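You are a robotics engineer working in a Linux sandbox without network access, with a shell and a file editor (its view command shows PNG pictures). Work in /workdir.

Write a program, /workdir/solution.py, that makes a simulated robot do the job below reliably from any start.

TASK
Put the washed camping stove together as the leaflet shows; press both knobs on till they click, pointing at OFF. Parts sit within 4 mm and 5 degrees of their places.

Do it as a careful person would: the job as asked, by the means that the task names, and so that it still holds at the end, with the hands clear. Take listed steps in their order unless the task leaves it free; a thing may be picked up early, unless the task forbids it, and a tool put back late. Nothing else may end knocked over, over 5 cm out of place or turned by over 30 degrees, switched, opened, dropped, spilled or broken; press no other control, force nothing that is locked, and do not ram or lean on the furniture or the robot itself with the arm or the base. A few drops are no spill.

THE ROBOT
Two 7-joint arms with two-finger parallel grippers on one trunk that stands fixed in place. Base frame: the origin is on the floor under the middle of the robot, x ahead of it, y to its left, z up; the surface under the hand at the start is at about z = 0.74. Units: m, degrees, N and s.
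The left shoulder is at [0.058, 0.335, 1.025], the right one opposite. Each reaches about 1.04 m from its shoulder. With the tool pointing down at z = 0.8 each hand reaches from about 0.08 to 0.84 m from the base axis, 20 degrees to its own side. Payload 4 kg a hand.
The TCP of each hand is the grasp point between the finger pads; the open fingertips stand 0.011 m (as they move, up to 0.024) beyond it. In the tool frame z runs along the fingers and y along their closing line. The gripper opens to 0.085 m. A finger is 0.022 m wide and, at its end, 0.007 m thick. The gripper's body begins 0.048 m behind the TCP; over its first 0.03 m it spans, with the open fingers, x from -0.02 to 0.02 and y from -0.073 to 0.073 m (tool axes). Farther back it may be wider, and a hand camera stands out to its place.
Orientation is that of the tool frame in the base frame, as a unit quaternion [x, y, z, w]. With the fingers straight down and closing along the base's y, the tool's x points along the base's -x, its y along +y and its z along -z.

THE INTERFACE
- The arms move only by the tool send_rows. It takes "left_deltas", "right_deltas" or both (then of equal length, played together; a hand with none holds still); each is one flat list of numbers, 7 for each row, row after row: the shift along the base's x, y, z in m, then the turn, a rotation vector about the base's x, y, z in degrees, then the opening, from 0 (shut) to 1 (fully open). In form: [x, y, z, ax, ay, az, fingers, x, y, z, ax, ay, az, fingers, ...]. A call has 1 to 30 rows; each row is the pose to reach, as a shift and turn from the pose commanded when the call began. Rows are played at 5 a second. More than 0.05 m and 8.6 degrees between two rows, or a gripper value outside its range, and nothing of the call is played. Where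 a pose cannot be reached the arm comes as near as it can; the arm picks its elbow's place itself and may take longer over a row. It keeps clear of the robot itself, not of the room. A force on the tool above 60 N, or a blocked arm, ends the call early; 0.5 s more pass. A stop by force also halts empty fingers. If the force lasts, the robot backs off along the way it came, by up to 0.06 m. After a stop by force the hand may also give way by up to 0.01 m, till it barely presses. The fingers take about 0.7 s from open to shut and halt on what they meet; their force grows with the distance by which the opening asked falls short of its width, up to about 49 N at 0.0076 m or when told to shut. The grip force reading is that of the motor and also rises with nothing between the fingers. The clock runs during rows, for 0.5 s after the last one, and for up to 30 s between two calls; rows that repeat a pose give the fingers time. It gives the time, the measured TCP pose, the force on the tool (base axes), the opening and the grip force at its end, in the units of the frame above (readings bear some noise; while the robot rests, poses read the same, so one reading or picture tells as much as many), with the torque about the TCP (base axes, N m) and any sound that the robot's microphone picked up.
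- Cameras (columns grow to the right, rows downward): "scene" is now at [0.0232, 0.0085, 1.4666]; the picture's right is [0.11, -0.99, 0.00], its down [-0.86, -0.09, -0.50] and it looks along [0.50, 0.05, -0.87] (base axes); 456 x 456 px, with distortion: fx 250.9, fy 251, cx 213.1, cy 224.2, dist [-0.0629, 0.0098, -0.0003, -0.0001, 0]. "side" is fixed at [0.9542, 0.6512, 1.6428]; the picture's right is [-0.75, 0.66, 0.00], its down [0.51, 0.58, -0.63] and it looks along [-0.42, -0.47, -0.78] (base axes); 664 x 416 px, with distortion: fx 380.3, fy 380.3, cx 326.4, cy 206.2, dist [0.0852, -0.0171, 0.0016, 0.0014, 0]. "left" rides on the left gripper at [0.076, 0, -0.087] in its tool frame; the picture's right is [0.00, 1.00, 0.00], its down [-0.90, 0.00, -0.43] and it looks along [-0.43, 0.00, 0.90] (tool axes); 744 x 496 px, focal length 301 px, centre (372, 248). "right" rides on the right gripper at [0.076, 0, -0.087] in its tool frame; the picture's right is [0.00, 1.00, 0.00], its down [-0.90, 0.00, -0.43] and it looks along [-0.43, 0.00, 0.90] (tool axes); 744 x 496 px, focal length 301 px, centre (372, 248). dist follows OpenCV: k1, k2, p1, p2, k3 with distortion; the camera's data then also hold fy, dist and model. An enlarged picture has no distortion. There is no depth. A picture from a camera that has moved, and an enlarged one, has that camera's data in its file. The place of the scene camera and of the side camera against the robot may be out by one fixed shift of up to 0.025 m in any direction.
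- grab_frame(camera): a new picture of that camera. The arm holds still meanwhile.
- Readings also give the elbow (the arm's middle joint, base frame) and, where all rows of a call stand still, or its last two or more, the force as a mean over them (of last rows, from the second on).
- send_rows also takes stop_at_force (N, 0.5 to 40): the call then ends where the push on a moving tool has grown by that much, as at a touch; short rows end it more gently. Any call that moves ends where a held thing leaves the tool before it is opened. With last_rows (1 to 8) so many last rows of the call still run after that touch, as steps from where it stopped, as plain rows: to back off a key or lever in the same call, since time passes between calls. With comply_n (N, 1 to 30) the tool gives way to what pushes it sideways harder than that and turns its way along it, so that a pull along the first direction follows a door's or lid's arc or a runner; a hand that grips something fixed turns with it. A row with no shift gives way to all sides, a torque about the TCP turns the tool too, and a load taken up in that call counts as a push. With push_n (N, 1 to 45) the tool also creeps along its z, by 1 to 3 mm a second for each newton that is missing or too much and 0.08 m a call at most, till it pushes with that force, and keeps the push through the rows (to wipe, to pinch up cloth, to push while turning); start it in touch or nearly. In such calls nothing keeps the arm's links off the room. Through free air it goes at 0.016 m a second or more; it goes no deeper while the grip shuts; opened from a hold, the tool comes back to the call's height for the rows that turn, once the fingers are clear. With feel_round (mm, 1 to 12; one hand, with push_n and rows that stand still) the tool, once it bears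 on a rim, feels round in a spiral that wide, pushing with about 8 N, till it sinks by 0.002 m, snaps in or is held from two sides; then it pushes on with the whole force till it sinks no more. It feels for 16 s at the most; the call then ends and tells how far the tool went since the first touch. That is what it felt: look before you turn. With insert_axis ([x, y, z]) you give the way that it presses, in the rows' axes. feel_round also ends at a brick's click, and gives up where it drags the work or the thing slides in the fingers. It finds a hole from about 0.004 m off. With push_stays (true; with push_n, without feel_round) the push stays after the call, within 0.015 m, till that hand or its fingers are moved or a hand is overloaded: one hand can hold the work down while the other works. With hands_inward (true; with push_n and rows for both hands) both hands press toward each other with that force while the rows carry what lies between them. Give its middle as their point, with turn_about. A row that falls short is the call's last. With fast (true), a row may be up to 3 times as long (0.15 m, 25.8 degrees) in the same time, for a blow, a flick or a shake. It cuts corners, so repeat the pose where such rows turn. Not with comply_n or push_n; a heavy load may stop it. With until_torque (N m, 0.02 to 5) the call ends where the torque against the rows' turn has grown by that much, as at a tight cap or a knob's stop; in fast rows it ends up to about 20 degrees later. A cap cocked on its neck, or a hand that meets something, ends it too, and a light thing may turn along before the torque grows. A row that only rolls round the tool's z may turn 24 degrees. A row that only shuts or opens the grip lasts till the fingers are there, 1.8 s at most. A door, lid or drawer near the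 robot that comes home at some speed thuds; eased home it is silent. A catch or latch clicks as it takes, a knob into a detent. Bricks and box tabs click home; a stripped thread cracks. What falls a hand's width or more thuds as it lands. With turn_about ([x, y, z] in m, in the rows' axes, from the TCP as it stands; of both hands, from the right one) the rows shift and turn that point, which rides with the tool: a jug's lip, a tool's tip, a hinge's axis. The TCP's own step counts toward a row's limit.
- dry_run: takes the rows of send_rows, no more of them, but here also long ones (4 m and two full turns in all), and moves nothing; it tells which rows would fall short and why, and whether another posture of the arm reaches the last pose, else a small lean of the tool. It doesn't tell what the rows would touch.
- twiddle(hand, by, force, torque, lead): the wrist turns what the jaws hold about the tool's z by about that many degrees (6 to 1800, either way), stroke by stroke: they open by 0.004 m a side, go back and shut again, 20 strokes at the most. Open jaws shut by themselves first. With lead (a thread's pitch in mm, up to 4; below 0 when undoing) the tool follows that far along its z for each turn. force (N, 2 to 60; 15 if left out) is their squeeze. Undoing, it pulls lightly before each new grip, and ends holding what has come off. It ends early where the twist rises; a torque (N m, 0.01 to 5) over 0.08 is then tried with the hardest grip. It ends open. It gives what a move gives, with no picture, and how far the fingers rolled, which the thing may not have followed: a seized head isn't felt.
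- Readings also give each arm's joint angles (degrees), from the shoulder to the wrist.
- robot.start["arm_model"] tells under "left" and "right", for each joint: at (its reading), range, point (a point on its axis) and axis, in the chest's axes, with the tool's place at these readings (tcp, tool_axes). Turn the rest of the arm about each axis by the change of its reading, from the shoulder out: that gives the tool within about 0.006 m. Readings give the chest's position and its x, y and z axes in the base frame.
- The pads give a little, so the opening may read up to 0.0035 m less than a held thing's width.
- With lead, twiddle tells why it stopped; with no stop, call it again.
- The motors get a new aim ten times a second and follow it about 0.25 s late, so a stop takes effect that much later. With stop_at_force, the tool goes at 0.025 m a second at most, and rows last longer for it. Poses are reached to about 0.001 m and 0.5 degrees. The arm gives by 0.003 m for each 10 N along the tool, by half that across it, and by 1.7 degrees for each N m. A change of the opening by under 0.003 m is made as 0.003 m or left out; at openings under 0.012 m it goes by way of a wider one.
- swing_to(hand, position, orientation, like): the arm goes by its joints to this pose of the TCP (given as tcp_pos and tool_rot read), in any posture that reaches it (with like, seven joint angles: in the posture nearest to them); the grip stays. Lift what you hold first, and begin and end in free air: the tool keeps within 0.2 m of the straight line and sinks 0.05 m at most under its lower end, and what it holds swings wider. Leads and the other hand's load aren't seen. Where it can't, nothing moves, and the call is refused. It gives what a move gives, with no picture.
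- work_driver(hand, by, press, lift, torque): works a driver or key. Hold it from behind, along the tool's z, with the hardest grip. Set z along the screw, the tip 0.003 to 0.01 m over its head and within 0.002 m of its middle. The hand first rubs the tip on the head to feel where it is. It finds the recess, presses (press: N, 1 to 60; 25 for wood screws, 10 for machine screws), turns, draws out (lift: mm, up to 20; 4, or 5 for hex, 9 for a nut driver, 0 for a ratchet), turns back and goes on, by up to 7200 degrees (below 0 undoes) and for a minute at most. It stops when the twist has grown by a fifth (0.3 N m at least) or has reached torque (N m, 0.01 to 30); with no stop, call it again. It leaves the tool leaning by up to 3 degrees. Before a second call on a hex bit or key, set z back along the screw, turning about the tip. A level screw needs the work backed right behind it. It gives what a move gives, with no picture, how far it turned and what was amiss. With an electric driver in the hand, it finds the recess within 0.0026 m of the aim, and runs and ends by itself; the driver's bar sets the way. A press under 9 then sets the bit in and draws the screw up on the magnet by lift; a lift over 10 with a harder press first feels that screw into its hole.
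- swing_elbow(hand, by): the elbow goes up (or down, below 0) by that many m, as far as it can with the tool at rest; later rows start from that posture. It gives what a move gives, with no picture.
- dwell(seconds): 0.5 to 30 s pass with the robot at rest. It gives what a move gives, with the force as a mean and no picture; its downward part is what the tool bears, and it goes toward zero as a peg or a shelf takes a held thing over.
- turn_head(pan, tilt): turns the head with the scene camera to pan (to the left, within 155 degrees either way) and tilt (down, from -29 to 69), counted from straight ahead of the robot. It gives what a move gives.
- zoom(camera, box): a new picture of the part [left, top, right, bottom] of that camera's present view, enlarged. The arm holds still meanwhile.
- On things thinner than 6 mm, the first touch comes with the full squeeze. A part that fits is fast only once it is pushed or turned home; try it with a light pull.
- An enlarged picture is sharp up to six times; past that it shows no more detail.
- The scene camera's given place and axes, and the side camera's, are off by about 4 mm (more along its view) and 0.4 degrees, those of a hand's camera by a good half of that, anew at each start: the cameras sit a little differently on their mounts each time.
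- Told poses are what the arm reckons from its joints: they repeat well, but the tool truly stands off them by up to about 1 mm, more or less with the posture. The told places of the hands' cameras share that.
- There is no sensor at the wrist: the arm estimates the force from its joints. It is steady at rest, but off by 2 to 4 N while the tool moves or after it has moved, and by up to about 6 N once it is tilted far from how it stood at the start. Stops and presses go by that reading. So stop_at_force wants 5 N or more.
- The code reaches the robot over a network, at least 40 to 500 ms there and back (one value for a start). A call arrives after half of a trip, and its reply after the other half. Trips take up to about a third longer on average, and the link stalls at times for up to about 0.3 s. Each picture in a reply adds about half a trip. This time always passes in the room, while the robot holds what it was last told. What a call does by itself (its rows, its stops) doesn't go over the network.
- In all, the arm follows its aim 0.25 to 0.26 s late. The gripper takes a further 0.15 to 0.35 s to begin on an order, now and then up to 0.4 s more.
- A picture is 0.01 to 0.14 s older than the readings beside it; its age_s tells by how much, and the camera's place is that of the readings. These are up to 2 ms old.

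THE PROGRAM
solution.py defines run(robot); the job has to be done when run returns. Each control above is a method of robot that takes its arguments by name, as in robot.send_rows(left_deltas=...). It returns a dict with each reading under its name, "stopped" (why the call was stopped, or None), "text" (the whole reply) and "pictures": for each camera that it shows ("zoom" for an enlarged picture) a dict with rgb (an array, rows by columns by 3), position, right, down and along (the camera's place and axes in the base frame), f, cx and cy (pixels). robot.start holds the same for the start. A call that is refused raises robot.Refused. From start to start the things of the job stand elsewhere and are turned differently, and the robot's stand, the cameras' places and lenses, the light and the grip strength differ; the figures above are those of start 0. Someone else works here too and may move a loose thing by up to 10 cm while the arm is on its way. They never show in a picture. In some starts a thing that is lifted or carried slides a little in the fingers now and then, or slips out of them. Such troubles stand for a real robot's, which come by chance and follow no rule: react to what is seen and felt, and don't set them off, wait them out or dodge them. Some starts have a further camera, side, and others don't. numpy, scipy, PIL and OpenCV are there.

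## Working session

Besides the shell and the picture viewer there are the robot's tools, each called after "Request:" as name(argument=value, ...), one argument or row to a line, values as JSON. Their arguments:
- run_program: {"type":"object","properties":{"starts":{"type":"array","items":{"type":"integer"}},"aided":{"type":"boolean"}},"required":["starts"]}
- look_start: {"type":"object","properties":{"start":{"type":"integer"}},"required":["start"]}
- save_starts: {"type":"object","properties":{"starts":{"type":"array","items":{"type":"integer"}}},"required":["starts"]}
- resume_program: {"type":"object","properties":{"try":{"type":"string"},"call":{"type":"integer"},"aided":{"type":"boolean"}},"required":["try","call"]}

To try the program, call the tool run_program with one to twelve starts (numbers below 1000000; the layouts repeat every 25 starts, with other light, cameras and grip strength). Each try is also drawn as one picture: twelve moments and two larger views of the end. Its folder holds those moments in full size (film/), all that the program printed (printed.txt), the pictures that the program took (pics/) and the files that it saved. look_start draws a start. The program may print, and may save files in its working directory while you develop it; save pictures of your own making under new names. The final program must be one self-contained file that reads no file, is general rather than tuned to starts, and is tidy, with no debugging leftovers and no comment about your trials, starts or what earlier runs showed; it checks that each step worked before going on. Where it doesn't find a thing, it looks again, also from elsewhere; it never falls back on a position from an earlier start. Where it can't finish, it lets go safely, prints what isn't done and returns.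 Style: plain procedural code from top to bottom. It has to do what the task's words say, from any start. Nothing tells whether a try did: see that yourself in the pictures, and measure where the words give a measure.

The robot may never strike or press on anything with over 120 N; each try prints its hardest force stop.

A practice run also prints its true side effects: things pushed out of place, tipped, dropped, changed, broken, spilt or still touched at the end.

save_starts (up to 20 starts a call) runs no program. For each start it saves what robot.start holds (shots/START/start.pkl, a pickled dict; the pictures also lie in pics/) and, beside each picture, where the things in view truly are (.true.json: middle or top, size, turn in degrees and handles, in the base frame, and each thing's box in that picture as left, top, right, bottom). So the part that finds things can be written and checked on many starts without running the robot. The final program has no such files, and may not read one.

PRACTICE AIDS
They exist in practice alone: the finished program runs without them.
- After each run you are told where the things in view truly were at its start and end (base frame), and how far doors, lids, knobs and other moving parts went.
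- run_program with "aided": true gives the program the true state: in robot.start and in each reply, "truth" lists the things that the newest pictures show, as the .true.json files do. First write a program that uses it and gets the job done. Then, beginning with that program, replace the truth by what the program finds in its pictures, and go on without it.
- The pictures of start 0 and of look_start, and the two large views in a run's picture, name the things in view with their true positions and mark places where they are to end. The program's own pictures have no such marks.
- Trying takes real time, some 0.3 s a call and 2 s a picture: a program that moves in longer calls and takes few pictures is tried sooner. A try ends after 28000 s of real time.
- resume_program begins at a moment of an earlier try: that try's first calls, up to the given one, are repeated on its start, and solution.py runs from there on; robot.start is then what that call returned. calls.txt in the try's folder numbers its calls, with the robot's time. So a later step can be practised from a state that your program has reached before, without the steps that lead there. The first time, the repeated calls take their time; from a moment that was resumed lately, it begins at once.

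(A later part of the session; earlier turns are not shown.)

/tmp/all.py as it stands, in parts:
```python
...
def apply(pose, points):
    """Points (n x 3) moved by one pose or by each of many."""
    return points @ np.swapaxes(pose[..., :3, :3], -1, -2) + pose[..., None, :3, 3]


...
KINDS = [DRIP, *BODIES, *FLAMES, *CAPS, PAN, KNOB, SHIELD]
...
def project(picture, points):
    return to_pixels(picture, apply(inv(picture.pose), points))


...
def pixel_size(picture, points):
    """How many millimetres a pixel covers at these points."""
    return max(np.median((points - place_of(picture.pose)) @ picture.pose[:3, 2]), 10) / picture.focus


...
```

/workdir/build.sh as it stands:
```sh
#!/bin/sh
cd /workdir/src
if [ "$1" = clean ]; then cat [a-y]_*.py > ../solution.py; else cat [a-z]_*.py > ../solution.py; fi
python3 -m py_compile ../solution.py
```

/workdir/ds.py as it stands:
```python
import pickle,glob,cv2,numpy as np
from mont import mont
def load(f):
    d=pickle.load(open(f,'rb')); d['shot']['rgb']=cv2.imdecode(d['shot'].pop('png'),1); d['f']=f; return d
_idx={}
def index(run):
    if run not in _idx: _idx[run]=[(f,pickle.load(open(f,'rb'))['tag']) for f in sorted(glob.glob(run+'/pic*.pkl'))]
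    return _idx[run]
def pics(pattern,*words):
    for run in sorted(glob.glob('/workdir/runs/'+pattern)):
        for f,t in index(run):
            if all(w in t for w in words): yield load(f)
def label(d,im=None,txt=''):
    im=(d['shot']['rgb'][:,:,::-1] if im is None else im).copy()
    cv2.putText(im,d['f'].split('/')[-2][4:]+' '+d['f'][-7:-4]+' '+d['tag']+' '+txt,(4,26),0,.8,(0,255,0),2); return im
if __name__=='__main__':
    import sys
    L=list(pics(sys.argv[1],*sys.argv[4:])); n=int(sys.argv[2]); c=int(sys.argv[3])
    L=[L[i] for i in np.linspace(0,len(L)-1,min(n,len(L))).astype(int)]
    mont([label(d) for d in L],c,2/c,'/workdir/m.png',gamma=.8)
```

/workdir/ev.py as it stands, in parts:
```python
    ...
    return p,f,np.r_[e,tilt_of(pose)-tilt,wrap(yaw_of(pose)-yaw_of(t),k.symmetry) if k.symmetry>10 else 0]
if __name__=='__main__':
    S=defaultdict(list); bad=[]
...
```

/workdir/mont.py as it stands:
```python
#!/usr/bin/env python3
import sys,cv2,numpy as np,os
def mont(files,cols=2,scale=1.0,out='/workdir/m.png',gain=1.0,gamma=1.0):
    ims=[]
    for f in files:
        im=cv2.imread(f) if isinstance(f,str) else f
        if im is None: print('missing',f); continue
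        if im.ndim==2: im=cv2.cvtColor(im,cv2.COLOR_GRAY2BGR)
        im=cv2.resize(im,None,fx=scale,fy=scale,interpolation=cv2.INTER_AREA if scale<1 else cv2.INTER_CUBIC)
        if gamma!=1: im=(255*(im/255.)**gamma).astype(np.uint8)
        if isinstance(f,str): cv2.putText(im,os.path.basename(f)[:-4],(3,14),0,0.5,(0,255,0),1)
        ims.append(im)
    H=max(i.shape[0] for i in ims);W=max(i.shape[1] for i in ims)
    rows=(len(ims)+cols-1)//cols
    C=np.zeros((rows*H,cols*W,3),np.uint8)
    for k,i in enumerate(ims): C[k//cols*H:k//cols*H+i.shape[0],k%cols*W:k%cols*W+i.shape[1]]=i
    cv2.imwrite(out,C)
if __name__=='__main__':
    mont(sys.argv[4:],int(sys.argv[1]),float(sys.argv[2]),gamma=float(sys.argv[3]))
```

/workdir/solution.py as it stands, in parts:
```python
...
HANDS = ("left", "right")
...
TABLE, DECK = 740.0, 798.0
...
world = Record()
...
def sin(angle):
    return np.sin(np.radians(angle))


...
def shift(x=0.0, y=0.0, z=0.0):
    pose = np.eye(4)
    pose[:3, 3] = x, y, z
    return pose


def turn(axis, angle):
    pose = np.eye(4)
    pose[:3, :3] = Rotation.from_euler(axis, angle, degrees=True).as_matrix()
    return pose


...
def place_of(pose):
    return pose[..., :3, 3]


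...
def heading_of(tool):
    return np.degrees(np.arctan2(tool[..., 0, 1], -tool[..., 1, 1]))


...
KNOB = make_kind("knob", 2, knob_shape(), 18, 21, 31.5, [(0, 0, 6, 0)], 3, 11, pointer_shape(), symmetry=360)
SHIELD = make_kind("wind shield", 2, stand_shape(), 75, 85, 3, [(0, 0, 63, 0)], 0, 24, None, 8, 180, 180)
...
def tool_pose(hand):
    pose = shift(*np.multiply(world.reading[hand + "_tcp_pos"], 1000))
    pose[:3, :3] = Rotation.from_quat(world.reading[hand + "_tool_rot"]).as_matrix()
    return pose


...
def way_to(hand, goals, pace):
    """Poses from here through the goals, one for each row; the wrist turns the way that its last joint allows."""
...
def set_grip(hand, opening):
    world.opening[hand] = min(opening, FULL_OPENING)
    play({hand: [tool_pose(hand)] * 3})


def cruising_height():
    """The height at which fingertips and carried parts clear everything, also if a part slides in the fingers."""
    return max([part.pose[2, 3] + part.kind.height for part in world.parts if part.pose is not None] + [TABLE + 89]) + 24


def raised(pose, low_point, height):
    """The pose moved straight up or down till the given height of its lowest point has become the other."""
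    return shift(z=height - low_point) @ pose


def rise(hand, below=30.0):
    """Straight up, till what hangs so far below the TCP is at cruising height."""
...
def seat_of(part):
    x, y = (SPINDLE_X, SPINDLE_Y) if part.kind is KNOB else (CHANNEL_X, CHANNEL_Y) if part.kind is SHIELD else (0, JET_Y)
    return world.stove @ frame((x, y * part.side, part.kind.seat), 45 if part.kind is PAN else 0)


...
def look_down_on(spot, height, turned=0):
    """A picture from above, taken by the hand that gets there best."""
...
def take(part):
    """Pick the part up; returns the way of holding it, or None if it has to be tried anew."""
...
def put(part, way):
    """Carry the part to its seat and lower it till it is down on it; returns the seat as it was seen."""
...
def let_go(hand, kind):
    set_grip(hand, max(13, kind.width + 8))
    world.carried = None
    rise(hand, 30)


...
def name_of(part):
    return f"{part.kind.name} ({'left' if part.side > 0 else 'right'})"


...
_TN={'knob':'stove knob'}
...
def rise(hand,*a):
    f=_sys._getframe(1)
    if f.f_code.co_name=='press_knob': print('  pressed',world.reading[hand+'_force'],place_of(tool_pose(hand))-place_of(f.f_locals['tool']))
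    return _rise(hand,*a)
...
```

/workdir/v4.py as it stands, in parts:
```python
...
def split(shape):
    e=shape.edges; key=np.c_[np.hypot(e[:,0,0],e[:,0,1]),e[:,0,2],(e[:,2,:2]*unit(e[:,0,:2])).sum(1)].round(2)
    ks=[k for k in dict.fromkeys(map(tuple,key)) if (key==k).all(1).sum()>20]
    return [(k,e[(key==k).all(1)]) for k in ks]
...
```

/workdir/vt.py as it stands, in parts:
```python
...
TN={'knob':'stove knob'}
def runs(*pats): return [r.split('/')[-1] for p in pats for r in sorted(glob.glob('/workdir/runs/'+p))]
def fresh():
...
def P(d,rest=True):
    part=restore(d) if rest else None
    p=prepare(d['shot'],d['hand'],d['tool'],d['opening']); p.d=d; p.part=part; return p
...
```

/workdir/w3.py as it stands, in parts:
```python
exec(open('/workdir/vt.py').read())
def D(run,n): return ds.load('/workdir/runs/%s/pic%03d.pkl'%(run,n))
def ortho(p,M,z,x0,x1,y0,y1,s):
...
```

```bash
cd /workdir && mkdir -p dev && cat > dev/drop.py <<'E'


_rng=np.random.default_rng(int(abs(1e6*np.sin(_time.time()*1e3))))
_put=put
class _Dropped(Exception): pass
def _drop(part,way,lo=0.0):
    kind,hand=part.kind,way.hand
    rise(hand, tool_pose(hand)[2, 3] - part.pose[2, 3])
    aside = (-40 - 2 * way.lean, 25 * part.side) if kind is SHIELD else (-60 - way.hold[0], -0.85 * way.hold[1])
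    seat = seat_of(part)
    tool = raised(seat @ way.spin @ inv(way.held), seat[2, 3], cruising_height())
    poses=way_to(hand,[shift(*turn("z", heading_of(tool))[:2, :2] @ aside) @ tool,tool],30)[:30]
    k=int(_rng.uniform(lo,.9)*len(poses)); poses=poses[:k+3]
    start,numbers=tool_pose(hand),[]
    for i,pose in enumerate(poses):
        rotation = Rotation.from_matrix(pose[:3, :3] @ start[:3, :3].T).as_rotvec(degrees=True)
        numbers += [*(place_of(pose) - place_of(start)) / 1000, *rotation, 0 if i<k else min(kind.width+16,85)/85]
    world.opening[hand]=min(kind.width+16,85)
    world.reading=world.robot.send_rows(**{hand+'_deltas':[float(v) for v in numbers]})
    return poses[k]@way.held
def fit_part(part):
    way=None
    for _ in range(3):
        if way is None and part.pose is not None: way=take(part)
    if way is None: return
    i=[p is part for p in world.parts].index(True)
    below=[p for p in world.parts[:i] if p.side==part.side and not p.done]
    if i<10 and not below and _rng.random()<.72 or (part.kind is KNOB and _rng.random()<.2):
        seat=put(part,way); part.pose=seat; let_go(way.hand,part.kind); part.done=True; return
    at=_drop(part,way,0 if part.kind is SHIELD else .2)
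    world.carried=None; world.robot.dwell(seconds=1.5); part.pose=None
    rise(way.hand)
    for turned in (0,40):
        look_down_on(np.r_[place_of(at)[:2],TABLE],330,turned)
    c=[t for t in world.truth if t['name']==_TN.get(part.kind.name,part.kind.name)]
    t=min(c,key=lambda t:norm(np.array(t['centre'][:2])*1e3-place_of(at)[:2])) if c else None
    print('DROP',name_of(part),'#%03d'%(_n[0]-1),'at',place_of(inv(world.stove)@at).round(),'->',t and (place_of(inv(world.stove)@shift(*np.multiply(t['centre'],1e3))).round(),t['tilt'],t['yaw']))
def work_through():
    for part in world.parts:
        try: fit_part(part)
        except Trouble as e:
            print('trouble',e); world.carried=None
            for h in HANDS:
                try: set_grip(h,85); rise(h)
                except Trouble: pass
E
./build.sh && cat dev/drop.py >> solution.py && python3 -m py_compile solution.py && echo ok
```

```text
ok
```

Request:
run_program(
  starts=[0,1,2,5,8,10,12,15],
  aided=true,
)

```text
start 0: the program ran to its end; ended at 433 s after 226 calls; force stops 0; side effects: none; picture: runs/019_start0/film.png
truly, at the start (base frame, m): drip ring middle [0.552, 0.363, 0.747], turned -95.0 degrees; large burner body middle [0.404, 0.31, 0.75], turned 148.0 degrees; large flame ring middle [0.458, 0.156, 0.748], turned -81.0 degrees; large burner cap middle [0.461, 0.53, 0.747], turned -128.0 degrees; pan support middle [0.717, 0.344, 0.768], turned -176.0 degrees; wind shield middle [0.75, 0.474, 0.786], turned -82.0 degrees; drip ring middle [0.498, -0.318, 0.747], turned -3.0 degrees; small burner body middle [0.479, -0.119, 0.75], turned -24.0 degrees; small flame ring middle [0.412, -0.05, 0.748], turned -4.0 degrees; small burner cap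 middle [0.539, -0.437, 0.747], turned 28.0 degrees; pan support middle [0.695, -0.25, 0.768], turned -70.0 degrees; wind shield middle [0.792, -0.402, 0.786], turned -112.0 degrees; stove knob middle [0.444, 0.078, 0.75], turned -54.0 degrees; stove knob middle [0.492, 0.005, 0.75], turned -142.0 degrees; camping stove middle [0.658, 0.05, 0.781], turned -90.0 degrees; shield stand middle [0.75, 0.474, 0.755], turned -82.0 degrees
truly, at the end (base frame, m): drip ring middle [0.643, 0.213, 0.824], turned -109.0 degrees; large burner body middle [0.46, 0.245, 0.75], turned -35.0 degrees; large flame ring middle [0.584, 0.141, 0.806], turned -104.0 degrees; large burner cap middle [0.62, 0.185, 0.82], turned -162.0 degrees; pan support middle [0.685, 0.144, 0.844], turned 178.0 degrees; wind shield middle [0.668, 0.321, 0.741], turned 44.0 degrees; drip ring middle [0.674, -0.045, 0.805], turned 27.0 degrees; small burner body middle [0.557, -0.09, 0.808], turned -24.0 degrees; small flame ring middle [0.582, -0.062, 0.811], turned -26.0 degrees; small burner cap middle [0.679, -0.046, 0.823], turned 49.0 degrees; pan support middle [0.686, -0.222, 0.768], turned -46.0 degrees; wind shield middle [0.573, -0.206, 0.774], turned -19.0 degrees; stove knob middle [0.528, 0.138, 0.751], turned -66.0 degrees; stove knob middle [0.506, -0.104, 0.75], turned -137.0 degrees
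Not done: drip ring (left), large burner body (left), small burner body (right), large flame ring (left), small flame ring (right), large burner cap (left), small burner cap (right), pan support (left), pan support (right), knob (left), knob (right), wind shield (left), wind shield (right)
END t=433 cpu=13

start 1: the program ran to its end; ended at 406 s after 251 calls; force stops 0; side effects: none; picture: runs/019_start1/film.png
truly, at the start (base frame, m): drip ring middle [0.632, 0.402, 0.747], turned -89.0 degrees; large burner body middle [0.563, 0.283, 0.75], turned -87.0 degrees; large flame ring middle [0.577, 0.206, 0.748], turned -94.0 degrees; large burner cap middle [0.613, 0.625, 0.747], turned -128.0 degrees; pan support middle [0.891, 0.411, 0.768], turned -10.0 degrees; wind shield middle [0.648, 0.493, 0.786], turned -90.0 degrees; drip ring middle [0.602, -0.218, 0.747], turned -77.0 degrees; small burner body middle [0.571, -0.082, 0.75], turned -50.0 degrees; small flame ring middle [0.524, 0.038, 0.748], turned 106.0 degrees; small burner cap middle [0.574, -0.387, 0.747], turned -180.0 degrees; pan support middle [0.795, -0.2, 0.768], turned -70.0 degrees; wind shield middle [0.749, -0.334, 0.786], turned -83.0 degrees; stove knob middle [0.607, 0.129, 0.75], turned 173.0 degrees; stove knob middle [0.59, 0.069, 0.75], turned -8.0 degrees; shield stand middle [0.749, -0.334, 0.755], turned -83.0 degrees; camping stove middle [0.758, 0.1, 0.781], turned -90.0 degrees
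truly, at the end (base frame, m): drip ring middle [0.774, 0.194, 0.805], turned -139.0 degrees; large burner body middle [0.774, 0.194, 0.813], turned -56.0 degrees; large flame ring middle [0.774, 0.194, 0.825], turned -94.0 degrees; large burner cap middle [0.773, 0.194, 0.835], turned -169.0 degrees; pan support middle [0.774, 0.193, 0.826], turned -90.0 degrees; wind shield middle [0.764, 0.254, 0.846], turned -90.0 degrees; drip ring middle [0.774, 0.005, 0.805], turned -117.0 degrees; small burner body middle [0.774, 0.005, 0.813], turned -20.0 degrees; small flame ring middle [0.775, 0.006, 0.825], turned 127.0 degrees; small burner cap middle [0.775, 0.007, 0.835], turned -139.0 degrees; pan support middle [0.791, -0.198, 0.768], turned -69.0 degrees; wind shield middle [0.679, -0.102, 0.782], turned -91.0 degrees; stove knob middle [0.67, 0.132, 0.812], turned -90.0 degrees; stove knob middle [0.591, 0.202, 0.756], turned -4.0 degrees; shield stand middle [0.648, 0.492, 0.755], turned -90.0 degrees
Not done: pan support (right), knob (right), wind shield (left), wind shield (right)
END t=406 cpu=16

start 2: the program ran to its end; ended at 405 s after 216 calls; force stops 0; side effects: none; picture: runs/019_start2/film.png
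truly, at the start (base frame, m): drip ring middle [0.621, 0.336, 0.747], turned -92.0 degrees; large burner body middle [0.485, -0.112, 0.75], turned -101.0 degrees; large flame ring middle [0.41, 0.168, 0.748], turned 65.0 degrees; large burner cap middle [0.511, 0.463, 0.747], turned -69.0 degrees; pan support middle [0.789, 0.31, 0.768], turned -99.0 degrees; wind shield middle [0.657, 0.467, 0.786], turned -67.0 degrees; drip ring middle [0.524, -0.324, 0.747], turned -171.0 degrees; small burner body middle [0.434, -0.183, 0.75], turned -86.0 degrees; small flame ring middle [0.417, 0.015, 0.748], turned 122.0 degrees; small burner cap middle [0.517, -0.552, 0.747], turned 42.0 degrees; pan support middle [0.695, -0.3, 0.768], turned -70.0 degrees; wind shield middle [0.575, -0.455, 0.786], turned -102.0 degrees; stove knob middle [0.5, 0.056, 0.75], turned 123.0 degrees; stove knob middle [0.494, -0.041, 0.75], turned -63.0 degrees; camping stove middle [0.657, 0.0, 0.781], turned -90.0 degrees; shield stand middle [0.657, 0.467, 0.755], turned -67.0 degrees
truly, at the end (base frame, m): drip ring middle [0.597, 0.254, 0.747], turned -146.0 degrees; large burner body middle [0.581, 0.06, 0.815], turned -140.0 degrees; large flame ring middle [0.632, 0.102, 0.806], turned 65.0 degrees; large burner cap middle [0.682, 0.135, 0.805], turned -128.0 degrees; pan support middle [0.743, 0.182, 0.809], turned -137.0 degrees; wind shield middle [0.624, 0.312, 0.755], turned -112.0 degrees; drip ring middle [0.674, -0.095, 0.805], turned -151.0 degrees; small burner body middle [0.587, -0.125, 0.811], turned -77.0 degrees; small flame ring middle [0.493, -0.028, 0.751], turned 106.0 degrees; small burner cap middle [0.545, -0.405, 0.747], turned -103.0 degrees; pan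 support middle [0.675, -0.134, 0.845], turned -15.0 degrees; wind shield middle [0.627, -0.248, 0.741], turned 45.0 degrees; stove knob middle [0.598, -0.006, 0.808], turned -109.0 degrees; stove knob middle [0.49, -0.064, 0.75], turned -58.0 degrees; shield stand middle [0.575, -0.455, 0.755], turned -102.0 degrees
Not done: drip ring (left), large burner body (left), small burner body (right), large flame ring (left), small flame ring (right), large burner cap (left), small burner cap (right), pan support (left), pan support (right), knob (left), knob (right), wind shield (left), wind shield (right)
END t=405 cpu=13

start 5: the program ran to its end; ended at 427 s after 235 calls; force stops 0; side effects: stv lid1 on the floor; picture: runs/019_start5/film.png
truly, at the start (base frame, m): drip ring middle [0.419, 0.391, 0.747], turned 61.0 degrees; large burner body middle [0.472, 0.227, 0.75], turned -105.0 degrees; large flame ring middle [0.434, 0.061, 0.748], turned -85.0 degrees; large burner cap middle [0.57, 0.517, 0.747], turned -42.0 degrees; pan support middle [0.659, 0.252, 0.768], turned -111.0 degrees; wind shield middle [0.642, 0.395, 0.786], turned -90.0 degrees; drip ring middle [0.452, -0.347, 0.747], turned -64.0 degrees; small burner body middle [0.506, -0.596, 0.75], turned 152.0 degrees; small flame ring middle [0.4, -0.148, 0.748], turned -94.0 degrees; small burner cap middle [0.717, -0.564, 0.747], turned -9.0 degrees; pan support middle [0.645, -0.35, 0.768], turned -70.0 degrees; wind shield middle [0.582, -0.476, 0.786], turned -88.0 degrees; stove knob middle [0.396, -0.019, 0.75], turned 29.0 degrees; stove knob middle [0.432, -0.08, 0.75], turned -34.0 degrees; camping stove middle [0.607, -0.05, 0.781], turned -90.0 degrees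; shield stand middle [0.582, -0.476, 0.755], turned -88.0 degrees
truly, at the end (base frame, m): drip ring middle [0.625, 0.044, 0.805], turned 1.0 degrees; large burner body middle [0.624, 0.044, 0.813], turned -125.0 degrees; large flame ring middle [0.625, 0.044, 0.825], turned -85.0 degrees; large burner cap middle [0.148, 0.257, 0.007], turned 32.0 degrees; pan support middle [0.678, 0.166, 0.806], turned -147.0 degrees; wind shield middle [0.629, 0.326, 0.741], turned 46.0 degrees; drip ring middle [0.624, -0.144, 0.805], turned -46.0 degrees; small burner body middle [0.552, -0.209, 0.808], turned -169.0 degrees; small flame ring middle [0.624, -0.144, 0.811], turned -99.0 degrees; small burner cap middle [0.536, -0.16, 0.808], turned 90.0 degrees; pan support middle [0.616, -0.151, 0.837], turned 1.0 degrees; wind shield middle [0.559, -0.317, 0.741], turned -97.0 degrees; stove knob middle [0.45, 0.058, 0.75], turned -144.0 degrees; stove knob middle [0.402, -0.106, 0.751], turned -65.0 degrees; shield stand middle [0.582, -0.476, 0.755], turned -88.0 degrees
Not done: small burner body (right), small flame ring (right), large burner cap (left), small burner cap (right), pan support (left), pan support (right), knob (left), knob (right), wind shield (left), wind shield (right)
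END t=427 cpu=13

start 8: the program ran to its end; ended at 481 s after 222 calls; force stops 0; side effects: none; picture: runs/019_start8/film.png
truly, at the start (base frame, m): drip ring middle [0.558, 0.352, 0.747], turned 77.0 degrees; large burner body middle [0.503, 0.237, 0.75], turned -97.0 degrees; large flame ring middle [0.494, 0.153, 0.748], turned -94.0 degrees; large burner cap middle [0.562, 0.6, 0.747], turned -86.0 degrees; pan support middle [0.798, 0.336, 0.768], turned -180.0 degrees; wind shield middle [0.63, 0.493, 0.786], turned -99.0 degrees; drip ring middle [0.517, -0.317, 0.747], turned 25.0 degrees; small burner body middle [0.585, -0.479, 0.75], turned 174.0 degrees; small flame ring middle [0.547, -0.141, 0.748], turned -128.0 degrees; small burner cap middle [0.464, -0.155, 0.747], turned -76.0 degrees; pan support middle [0.742, -0.253, 0.768], turned -69.0 degrees; wind shield middle [0.705, -0.375, 0.786], turned -90.0 degrees; stove knob middle [0.528, 0.065, 0.75], turned -105.0 degrees; stove knob middle [0.523, 0.0, 0.75], turned 91.0 degrees; shield stand middle [0.63, 0.493, 0.755], turned -99.0 degrees; camping stove middle [0.708, 0.05, 0.781], turned -90.0 degrees
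truly, at the end (base frame, m): drip ring middle [0.71, 0.327, 0.753], turned 142.0 degrees; large burner body middle [0.507, 0.229, 0.75], turned -41.0 degrees; large flame ring middle [0.695, 0.144, 0.81], turned -98.0 degrees; large burner cap middle [0.62, 0.32, 0.747], turned -140.0 degrees; pan support middle [0.798, 0.337, 0.768], turned -177.0 degrees; wind shield middle [0.681, 0.329, 0.761], turned 146.0 degrees; drip ring middle [0.724, -0.046, 0.805], turned 84.0 degrees; small burner body middle [0.704, -0.053, 0.819], turned -140.0 degrees; small flame ring middle [0.624, -0.097, 0.806], turned -128.0 degrees; small burner cap middle [0.54, -0.219, 0.747], turned -38.0 degrees; pan support middle [0.724, -0.046, 0.826], turned -1.0 degrees; wind shield middle [0.684, -0.259, 0.741], turned -91.0 degrees; stove knob middle [0.62, 0.082, 0.812], turned -91.0 degrees; stove knob middle [0.519, -0.078, 0.756], turned 34.0 degrees; shield stand middle [0.63, 0.493, 0.755], turned -99.0 degrees
Not done: drip ring (left), large burner body (left), small burner body (right), large flame ring (left), small flame ring (right), large burner cap (left), small burner cap (right), pan support (left), pan support (right), knob (right), wind shield (left), wind shield (right)
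END t=481 cpu=13

start 10: the program ran to its end; ended at 442 s after 248 calls; force stops 0; side effects: stv knob1 on the floor; picture: runs/019_start10/film.png
truly, at the start (base frame, m): drip ring middle [0.589, 0.245, 0.747], turned -97.0 degrees; large burner body middle [0.523, 0.367, 0.75], turned -73.0 degrees; large flame ring middle [0.505, 0.07, 0.748], turned -126.0 degrees; large burner cap middle [0.573, 0.488, 0.747], turned -59.0 degrees; pan support middle [0.795, 0.27, 0.768], turned 175.0 degrees; wind shield middle [0.705, 0.375, 0.786], turned -90.0 degrees; drip ring middle [0.504, -0.371, 0.747], turned -92.0 degrees; small burner body middle [0.625, -0.541, 0.75], turned 16.0 degrees; small flame ring middle [0.547, -0.18, 0.748], turned -29.0 degrees; small burner cap middle [0.549, -0.6, 0.747], turned -6.0 degrees; pan support middle [0.923, -0.357, 0.768], turned 167.0 degrees; wind shield middle [0.677, -0.429, 0.786], turned -111.0 degrees; stove knob middle [0.531, -0.034, 0.75], turned 106.0 degrees; stove knob middle [0.503, -0.104, 0.75], turned 43.0 degrees; camping stove middle [0.707, -0.05, 0.781], turned -90.0 degrees; shield stand middle [0.677, -0.429, 0.755], turned -111.0 degrees
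truly, at the end (base frame, m): drip ring middle [0.687, 0.203, 0.747], turned -120.0 degrees; large burner body middle [0.588, 0.17, 0.767], turned -179.0 degrees; large flame ring middle [0.699, 0.078, 0.806], turned -100.0 degrees; large burner cap middle [0.585, 0.213, 0.747], turned -41.0 degrees; pan support middle [0.736, 0.068, 0.84], turned 108.0 degrees; wind shield middle [0.729, 0.215, 0.756], turned -164.0 degrees; drip ring middle [0.724, -0.144, 0.805], turned -62.0 degrees; small burner body middle [0.724, -0.145, 0.813], turned 56.0 degrees; small flame ring middle [0.725, -0.144, 0.825], turned -28.0 degrees; small burner cap middle [0.726, -0.144, 0.835], turned 44.0 degrees; pan support middle [0.725, -0.145, 0.826], turned 180.0 degrees; wind shield middle [0.691, -0.305, 0.741], turned 47.0 degrees; stove knob middle [0.786, 0.783, 0.016], turned 43.0 degrees; stove knob middle [0.578, -0.234, 0.755], turned 132.0 degrees
Not done: drip ring (left), large burner body (left), large flame ring (left), large burner cap (left), pan support (left), knob (left), knob (right), wind shield (left), wind shield (right)
END t=441 cpu=15

start 12: the program ran to its end; ended at 456 s after 240 calls; force stops 0; side effects: stv knob1 on the floor; stv knob2 on the floor; picture: runs/019_start12/film.png
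truly, at the start (base frame, m): drip ring middle [0.531, 0.355, 0.747], turned -95.0 degrees; large burner body middle [0.412, 0.317, 0.75], turned -47.0 degrees; large flame ring middle [0.495, -0.115, 0.748], turned 176.0 degrees; large burner cap middle [0.529, 0.562, 0.747], turned -180.0 degrees; pan support middle [0.695, 0.35, 0.768], turned -110.0 degrees; wind shield middle [0.701, 0.474, 0.786], turned -91.0 degrees; drip ring middle [0.494, -0.243, 0.747], turned -163.0 degrees; small burner body middle [0.448, 0.039, 0.75], turned -103.0 degrees; small flame ring middle [0.416, -0.104, 0.748], turned -86.0 degrees; small burner cap middle [0.58, -0.41, 0.747], turned -98.0 degrees; pan support middle [0.695, -0.25, 0.768], turned -70.0 degrees; wind shield middle [0.711, -0.401, 0.786], turned -89.0 degrees; stove knob middle [0.455, 0.19, 0.75], turned -147.0 degrees; stove knob middle [0.439, 0.119, 0.75], turned 162.0 degrees; camping stove middle [0.658, 0.05, 0.781], turned -90.0 degrees; shield stand middle [0.701, 0.474, 0.755], turned -91.0 degrees
truly, at the end (base frame, m): drip ring middle [0.675, 0.144, 0.805], turned -116.0 degrees; large burner body middle [0.674, 0.144, 0.813], turned -67.0 degrees; large flame ring middle [0.675, 0.144, 0.825], turned 166.0 degrees; large burner cap middle [0.675, 0.143, 0.835], turned 130.0 degrees; pan support middle [0.665, 0.162, 0.837], turned -176.0 degrees; wind shield middle [0.677, 0.306, 0.741], turned 46.0 degrees; drip ring middle [0.674, -0.045, 0.805], turned -142.0 degrees; small burner body middle [0.674, -0.045, 0.813], turned -91.0 degrees; small flame ring middle [0.662, -0.05, 0.831], turned -102.0 degrees; small burner cap middle [0.615, -0.177, 0.747], turned 76.0 degrees; pan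 support middle [0.67, -0.221, 0.776], turned -15.0 degrees; wind shield middle [0.514, -0.195, 0.741], turned -91.0 degrees; stove knob middle [0.279, 0.005, 0.01], turned -138.0 degrees; stove knob middle [0.427, -0.717, 0.016], turned 156.0 degrees
Not done: small flame ring (right), small burner cap (right), pan support (left), pan support (right), knob (left), knob (right), wind shield (left), wind shield (right)
END t=455 cpu=14

start 15: the program ran to its end; ended at 419 s after 234 calls; force stops 0; side effects: none; picture: runs/019_start15/film.png
truly, at the start (base frame, m): drip ring middle [0.725, 0.412, 0.747], turned 180.0 degrees; large burner body middle [0.553, 0.345, 0.75], turned -105.0 degrees; large flame ring middle [0.521, 0.234, 0.748], turned -151.0 degrees; large burner cap middle [0.522, 0.585, 0.747], turned 64.0 degrees; pan support middle [0.963, 0.395, 0.768], turned -20.0 degrees; wind shield middle [0.666, 0.544, 0.786], turned -80.0 degrees; drip ring middle [0.546, -0.192, 0.747], turned -79.0 degrees; small burner body middle [0.529, -0.306, 0.75], turned -7.0 degrees; small flame ring middle [0.522, -0.047, 0.748], turned 108.0 degrees; small burner cap middle [0.673, -0.429, 0.747], turned 77.0 degrees; pan support middle [0.745, -0.2, 0.768], turned -70.0 degrees; wind shield middle [0.747, -0.356, 0.786], turned -93.0 degrees; stove knob middle [0.542, 0.133, 0.75], turned -39.0 degrees; stove knob middle [0.529, 0.057, 0.75], turned -56.0 degrees; camping stove middle [0.708, 0.1, 0.781], turned -90.0 degrees; shield stand middle [0.666, 0.544, 0.755], turned -80.0 degrees
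truly, at the end (base frame, m): drip ring middle [0.712, 0.201, 0.809], turned -167.0 degrees; large burner body middle [0.688, 0.203, 0.818], turned -117.0 degrees; large flame ring middle [0.733, 0.194, 0.82], turned -142.0 degrees; large burner cap middle [0.598, 0.434, 0.748], turned 44.0 degrees; pan support middle [0.843, 0.212, 0.803], turned -77.0 degrees; wind shield middle [0.672, 0.46, 0.75], turned -172.0 degrees; drip ring middle [0.723, 0.005, 0.805], turned -108.0 degrees; small burner body middle [0.724, 0.005, 0.813], turned 22.0 degrees; small flame ring middle [0.724, 0.004, 0.825], turned 107.0 degrees; small burner cap middle [0.663, -0.056, 0.805], turned 108.0 degrees; pan support middle [0.722, -0.027, 0.845], turned -10.0 degrees; wind shield middle [0.723, -0.273, 0.741], turned -99.0 degrees; stove knob middle [0.556, 0.168, 0.75], turned -75.0 degrees; stove knob middle [0.451, 0.162, 0.756], turned 47.0 degrees; shield stand middle [0.666, 0.545, 0.755], turned -80.0 degrees
Not done: drip ring (left), large burner body (left), large flame ring (left), large burner cap (left), small burner cap (right), pan support (left), pan support (right), knob (left), knob (right), wind shield (left), wind shield (right)
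END t=419 cpu=14
```

```bash
cd /workdir && ./build.sh; grep -H "^DROP\|^trouble" runs/019_*/log.txt | sed 's/runs.019_start//; s/.log.txt:DROP//; s/array//; s/\. / /g; s/\.,/,/g; s/\.\]/]/g' | sed 's/burner //; s/(left)/L/; s/(right)/R/' | tr -s ' ' | sort -k2,3 | cut -c1-100
```

```text
0 drip ring L #016 at [-40 182 55] -> (([-35, 163, 26]), 19, -114.0)
10 drip ring L #016 at [-53 235 55] -> (([-45, 218, -7]), 63, -150.0)
2 drip ring L #016 at [-36 208 55] -> (([-35, 211, -5]), 70, -144.0)
8 drip ring L #016 at [-34 185 55] -> (([-44, 219, -8]), 62, 35.0)
0 knob L #046 at [-139 81 55] -> (([-146, 90, -47]), 180, -66.0)
10 knob L #048 at [-170 9 80] -> (([-178, -17, -42]), 90, 161.0)
12 knob L #048 at [-167 30 68] -> (([-234, 69, -48]), 0, 162.0)
15 knob L #046 at [-131 64 59] -> (([-165, 59, -48]), 0, -95.0)
2 knob L #046 at [-78 -5 55] -> (([-76, -6, 10]), 0, -109.0)
5 knob L #046 at [-160 52 59] -> (([-173, 108, -48]), 0, -144.0)
0 knob R #049 at [-165 -58 55] -> (([-169, -152, -48]), 0, -137.0)
1 knob R #049 at [-148 23 80] -> (([-104, 32, 14]), 0, -90.0)
10 knob R #051 at [-176 -15 80] -> (([-146, -183, -43]), 90, 132.0)
12 knob R #051 at [-195 5 68] -> (([-394, -46, -788]), 0, -138.0)
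5 knob R #049 at [-182 -28 59] -> (([-221, -56, -47]), 180, -65.0)
8 knob R #045 at [-154 -73 55] -> (([-204, -127, -42]), 90, 34.0)
0 large body L #022 at [-151 181 55] -> (([-213, 197, -48]), 180, -35.0)
10 large body L #024 at [-126 219 55] -> (([-129, 225, -30]), 90, 179.0)
15 large body L #022 at [-41 102 55] -> (([-37, 104, 21]), 13, -117.0)
2 large body L #022 at [-115 14 55] -> (([-93, 60, 17]), 15, -140.0)
0 large cap L #034 at [-72 153 55] -> (([-57, 137, 22]), 15, -158.0)
10 large cap L #036 at [-110 356 59] -> (([-130, 264, -51]), 0, -75.0)
15 large cap L #034 at [-146 335 59] -> (([-123, 338, -51]), 0, 43.0)
2 large cap L #034 at [-17 101 55] -> (([ 2, 130, 11]), 20, -109.0)
5 large cap L #034 at [-52 125 59] -> (([-475, 307, -791]), 0, 32.0)
8 large cap L #032 at [-95 276 55] -> (([-100, 260, -51]), 0, -133.0)
0 large flame ring L #028 at [-97 114 55] -> (([-83, 98, 11]), 13, -83.0)
10 large flame ring L #030 at [-17 101 55] -> (([-23, 123, 12]), 17, -110.0)
15 large flame ring L #028 at [ 0 95 55] -> (([13, 93, 22]), 22, -142.0)
2 large flame ring L #028 at [-17 101 55] -> (([-39, 99, 10]), 11, 69.0)
8 large flame ring L #026 at [-17 101 55] -> (([-29, 96, 12]), 21, -98.0)
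0 pan support L #040 at [ -2 122 55] -> (([11, 95, 46]), 17, 178.0)
0 pan support R #043 at [ 18 -244 54] -> (([ 14, -245, 9]), 45, -41.0)
10 pan support L #042 at [ 19 148 68] -> (([ 12, 120, 42]), 13, 108.0)
12 pan support L #042 at [ -3 114 68] -> (([ -8, 112, 39]), 7, -176.0)
12 pan support R #045 at [ 21 -245 68] -> (([ 3, -241, 11]), 49, -28.0)
15 pan support L #040 at [ 49 138 59] -> (([118, 113, 5]), 37, -77.0)
15 pan support R #043 at [ 0 -126 59] -> (([ -2, -126, 47]), 6, -10.0)
2 pan support L #040 at [ 51 180 55] -> (([ 69, 183, 11]), 49, -137.0)
2 pan support R #043 at [ 4 -140 55] -> (([ 1, -134, 47]), 7, -15.0)
5 pan support L #040 at [ 25 210 59] -> (([ 55, 216, 8]), 44, -147.0)
5 pan support R #043 at [ 0 -126 59] -> (([ -7, -101, 39]), 5, 1.0)
8 pan support R #039 at [ -7 -102 55] -> (([ 1, -94, 28]), 0, -1.0)
0 small body R #025 at [-126 -141 55] -> (([-118, -138, 10]), 0, -24.0)
2 small body R #025 at [ -75 -123 55] -> (([ -87, -125, 13]), 8, -77.0)
5 small body R #025 at [ -62 -155 55] -> (([ -71, -159, 10]), 0, -169.0)
8 small body R #023 at [ -17 -101 55] -> (([ -19, -102, 21]), 30, -140.0)
0 small cap R #037 at [ 0 -95 55] -> (([ 4, -95, 25]), 0, 49.0)
12 small cap R #039 at [ -72 -293 68] -> (([ -58, -227, -51]), 180, 76.0)
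15 small cap R #037 at [ -52 -166 59] -> (([ -61, -155, 7]), 0, 108.0)
2 small cap R #037 at [-113 -362 55] -> (([-128, -405, -51]), 180, -103.0)
5 small cap R #037 at [ -7 -246 59] -> (([ -5, -242, -43]), 0, 18.0)
8 small cap R #035 at [ -56 -116 55] -> (([-183, -268, -51]), 180, -38.0)
0 small flame ring R #031 at [ -96 -112 55] -> (([ -93, -110, 13]), 27, -26.0)
12 small flame ring R #033 at [ -16 -104 59] -> (([ -11, -100, 33]), 0, -102.0)
2 small flame ring R #031 at [-181 -35 55] -> (([-183, -22, -42]), 47, 108.0)
5 small flame ring R #031 at [ 0 -95 59] -> (([ 1, -94, 13]), 0, -99.0)
8 small flame ring R #029 at [-117 -153 55] -> (([ -99, -146, 8]), 0, -128.0)
1/log.txt:trouble stopped in row 6 (right hand): the held thing left the tool; the commanded pose is
8/log.txt:trouble stopped in row 5 (left hand): the held thing left the tool; the commanded pose is 
8/log.txt:trouble stopped in row 5 (left hand): the held thing left the tool; the commanded pose is 
15/log.txt:trouble the left arm fell short of its goal
15/log.txt:trouble the left arm fell short of its goal
0 wind shield L #052 at [ -4 307 55] -> (([ -5, 272, -57]), 90, 44.0)
0 wind shield R #055 at [ -41 -259 55] -> (([-103, -254, -24]), 90, -19.0)
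1 wind shield L #053 at [-31 194 80] -> (([-10, 154, 48]), 52, -90.0)
1 wind shield R #056 at [ -85 -230 80] -> (([ -95, -202, -16]), 12, -91.0)
10 wind shield L #054 at [-42 333 80] -> (([ 5, 267, -42]), 90, -164.0)
10 wind shield R #058 at [ -45 -203 80] -> (([ -33, -253, -57]), 90, 47.0)
12 wind shield L #054 at [-17 317 68] -> (([ 3, 256, -57]), 90, 46.0)
12 wind shield R #057 at [ -45 -248 68] -> (([-159, -245, -57]), 90, -91.0)
15 wind shield L #052 at [-59 426 59] -> (([-53, 361, -48]), 90, -172.0)
15 wind shield R #055 at [ 8 -418 59] -> (([ -1, -372, -57]), 90, -99.0)
2 wind shield L #052 at [-50 211 55] -> (([-50, 312, -43]), 83, -112.0)
2 wind shield R #055 at [ -50 -211 55] -> (([ -47, -248, -57]), 90, 45.0)
5 wind shield L #052 at [ 13 427 60] -> (([ 6, 376, -57]), 90, 46.0)
5 wind shield R #055 at [ -46 -305 59] -> (([ -64, -267, -57]), 90, -97.0)
8 wind shield L #048 at [-25 194 55] -> (([-43, 281, -37]), 91, 146.0)
8 wind shield R #051 at [ -35 -359 55] -> (([ -39, -307, -57]), 90, -91.0)
```

```bash
cd /workdir && cat > dropset.py <<'E'
from vt import *
import re
def drops(pat='019*'):
    out=[]
    for run in runs(pat):
        for l in open('/workdir/runs/'+run+'/log.txt'):
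            m=re.match(r'DROP (.*) \((\w+)\) #(\d+) at \[(.*?)\] -> \(array\(\[(.*?)\]\), (\d+), (.*)\)',l)
            if m:
                kind=[k for k in KINDS if k.name==m[1]][0]; n=int(m[3])
                out.append(Record(run=run,kind=kind,side=m[2],n=n,at=np.array(m[4].split(),float),rel=np.array(m[5].split(','),float),tilt=int(m[6]),yaw=float(m[7])))
    return out
def load(r,n): return ds.load('/workdir/runs/%s/pic%03d.pkl'%(r,n))
if __name__=='__main__':
    ims=[]
    for d in drops():
        if d.tilt>40 and d.kind is not SHIELD:
            p=P(load(d.run,d.n-1)); c=apply(world.stove,d.rel[None]); u=project(p,c)[0].astype(int); h=int(max(45,(d.kind.radius+15)/pixel_size(p,c)))
            im=np.pad(p.d['shot']['rgb'][:,:,::-1],((200,200),(200,200),(0,0)))[u[1]+200-h:u[1]+200+h,u[0]+200-h:u[0]+200+h]
            im=cv2.resize(im,(300,300),interpolation=cv2.INTER_CUBIC); cv2.putText(im,'%s %d %s %d'%(d.run[9:],d.n,d.kind.name[-12:],d.tilt),(3,16),0,.55,(0,255,0),2); ims.append(im)
    mont(ims,5)
E
python3 dropset.py
```

```text
(no output)
```

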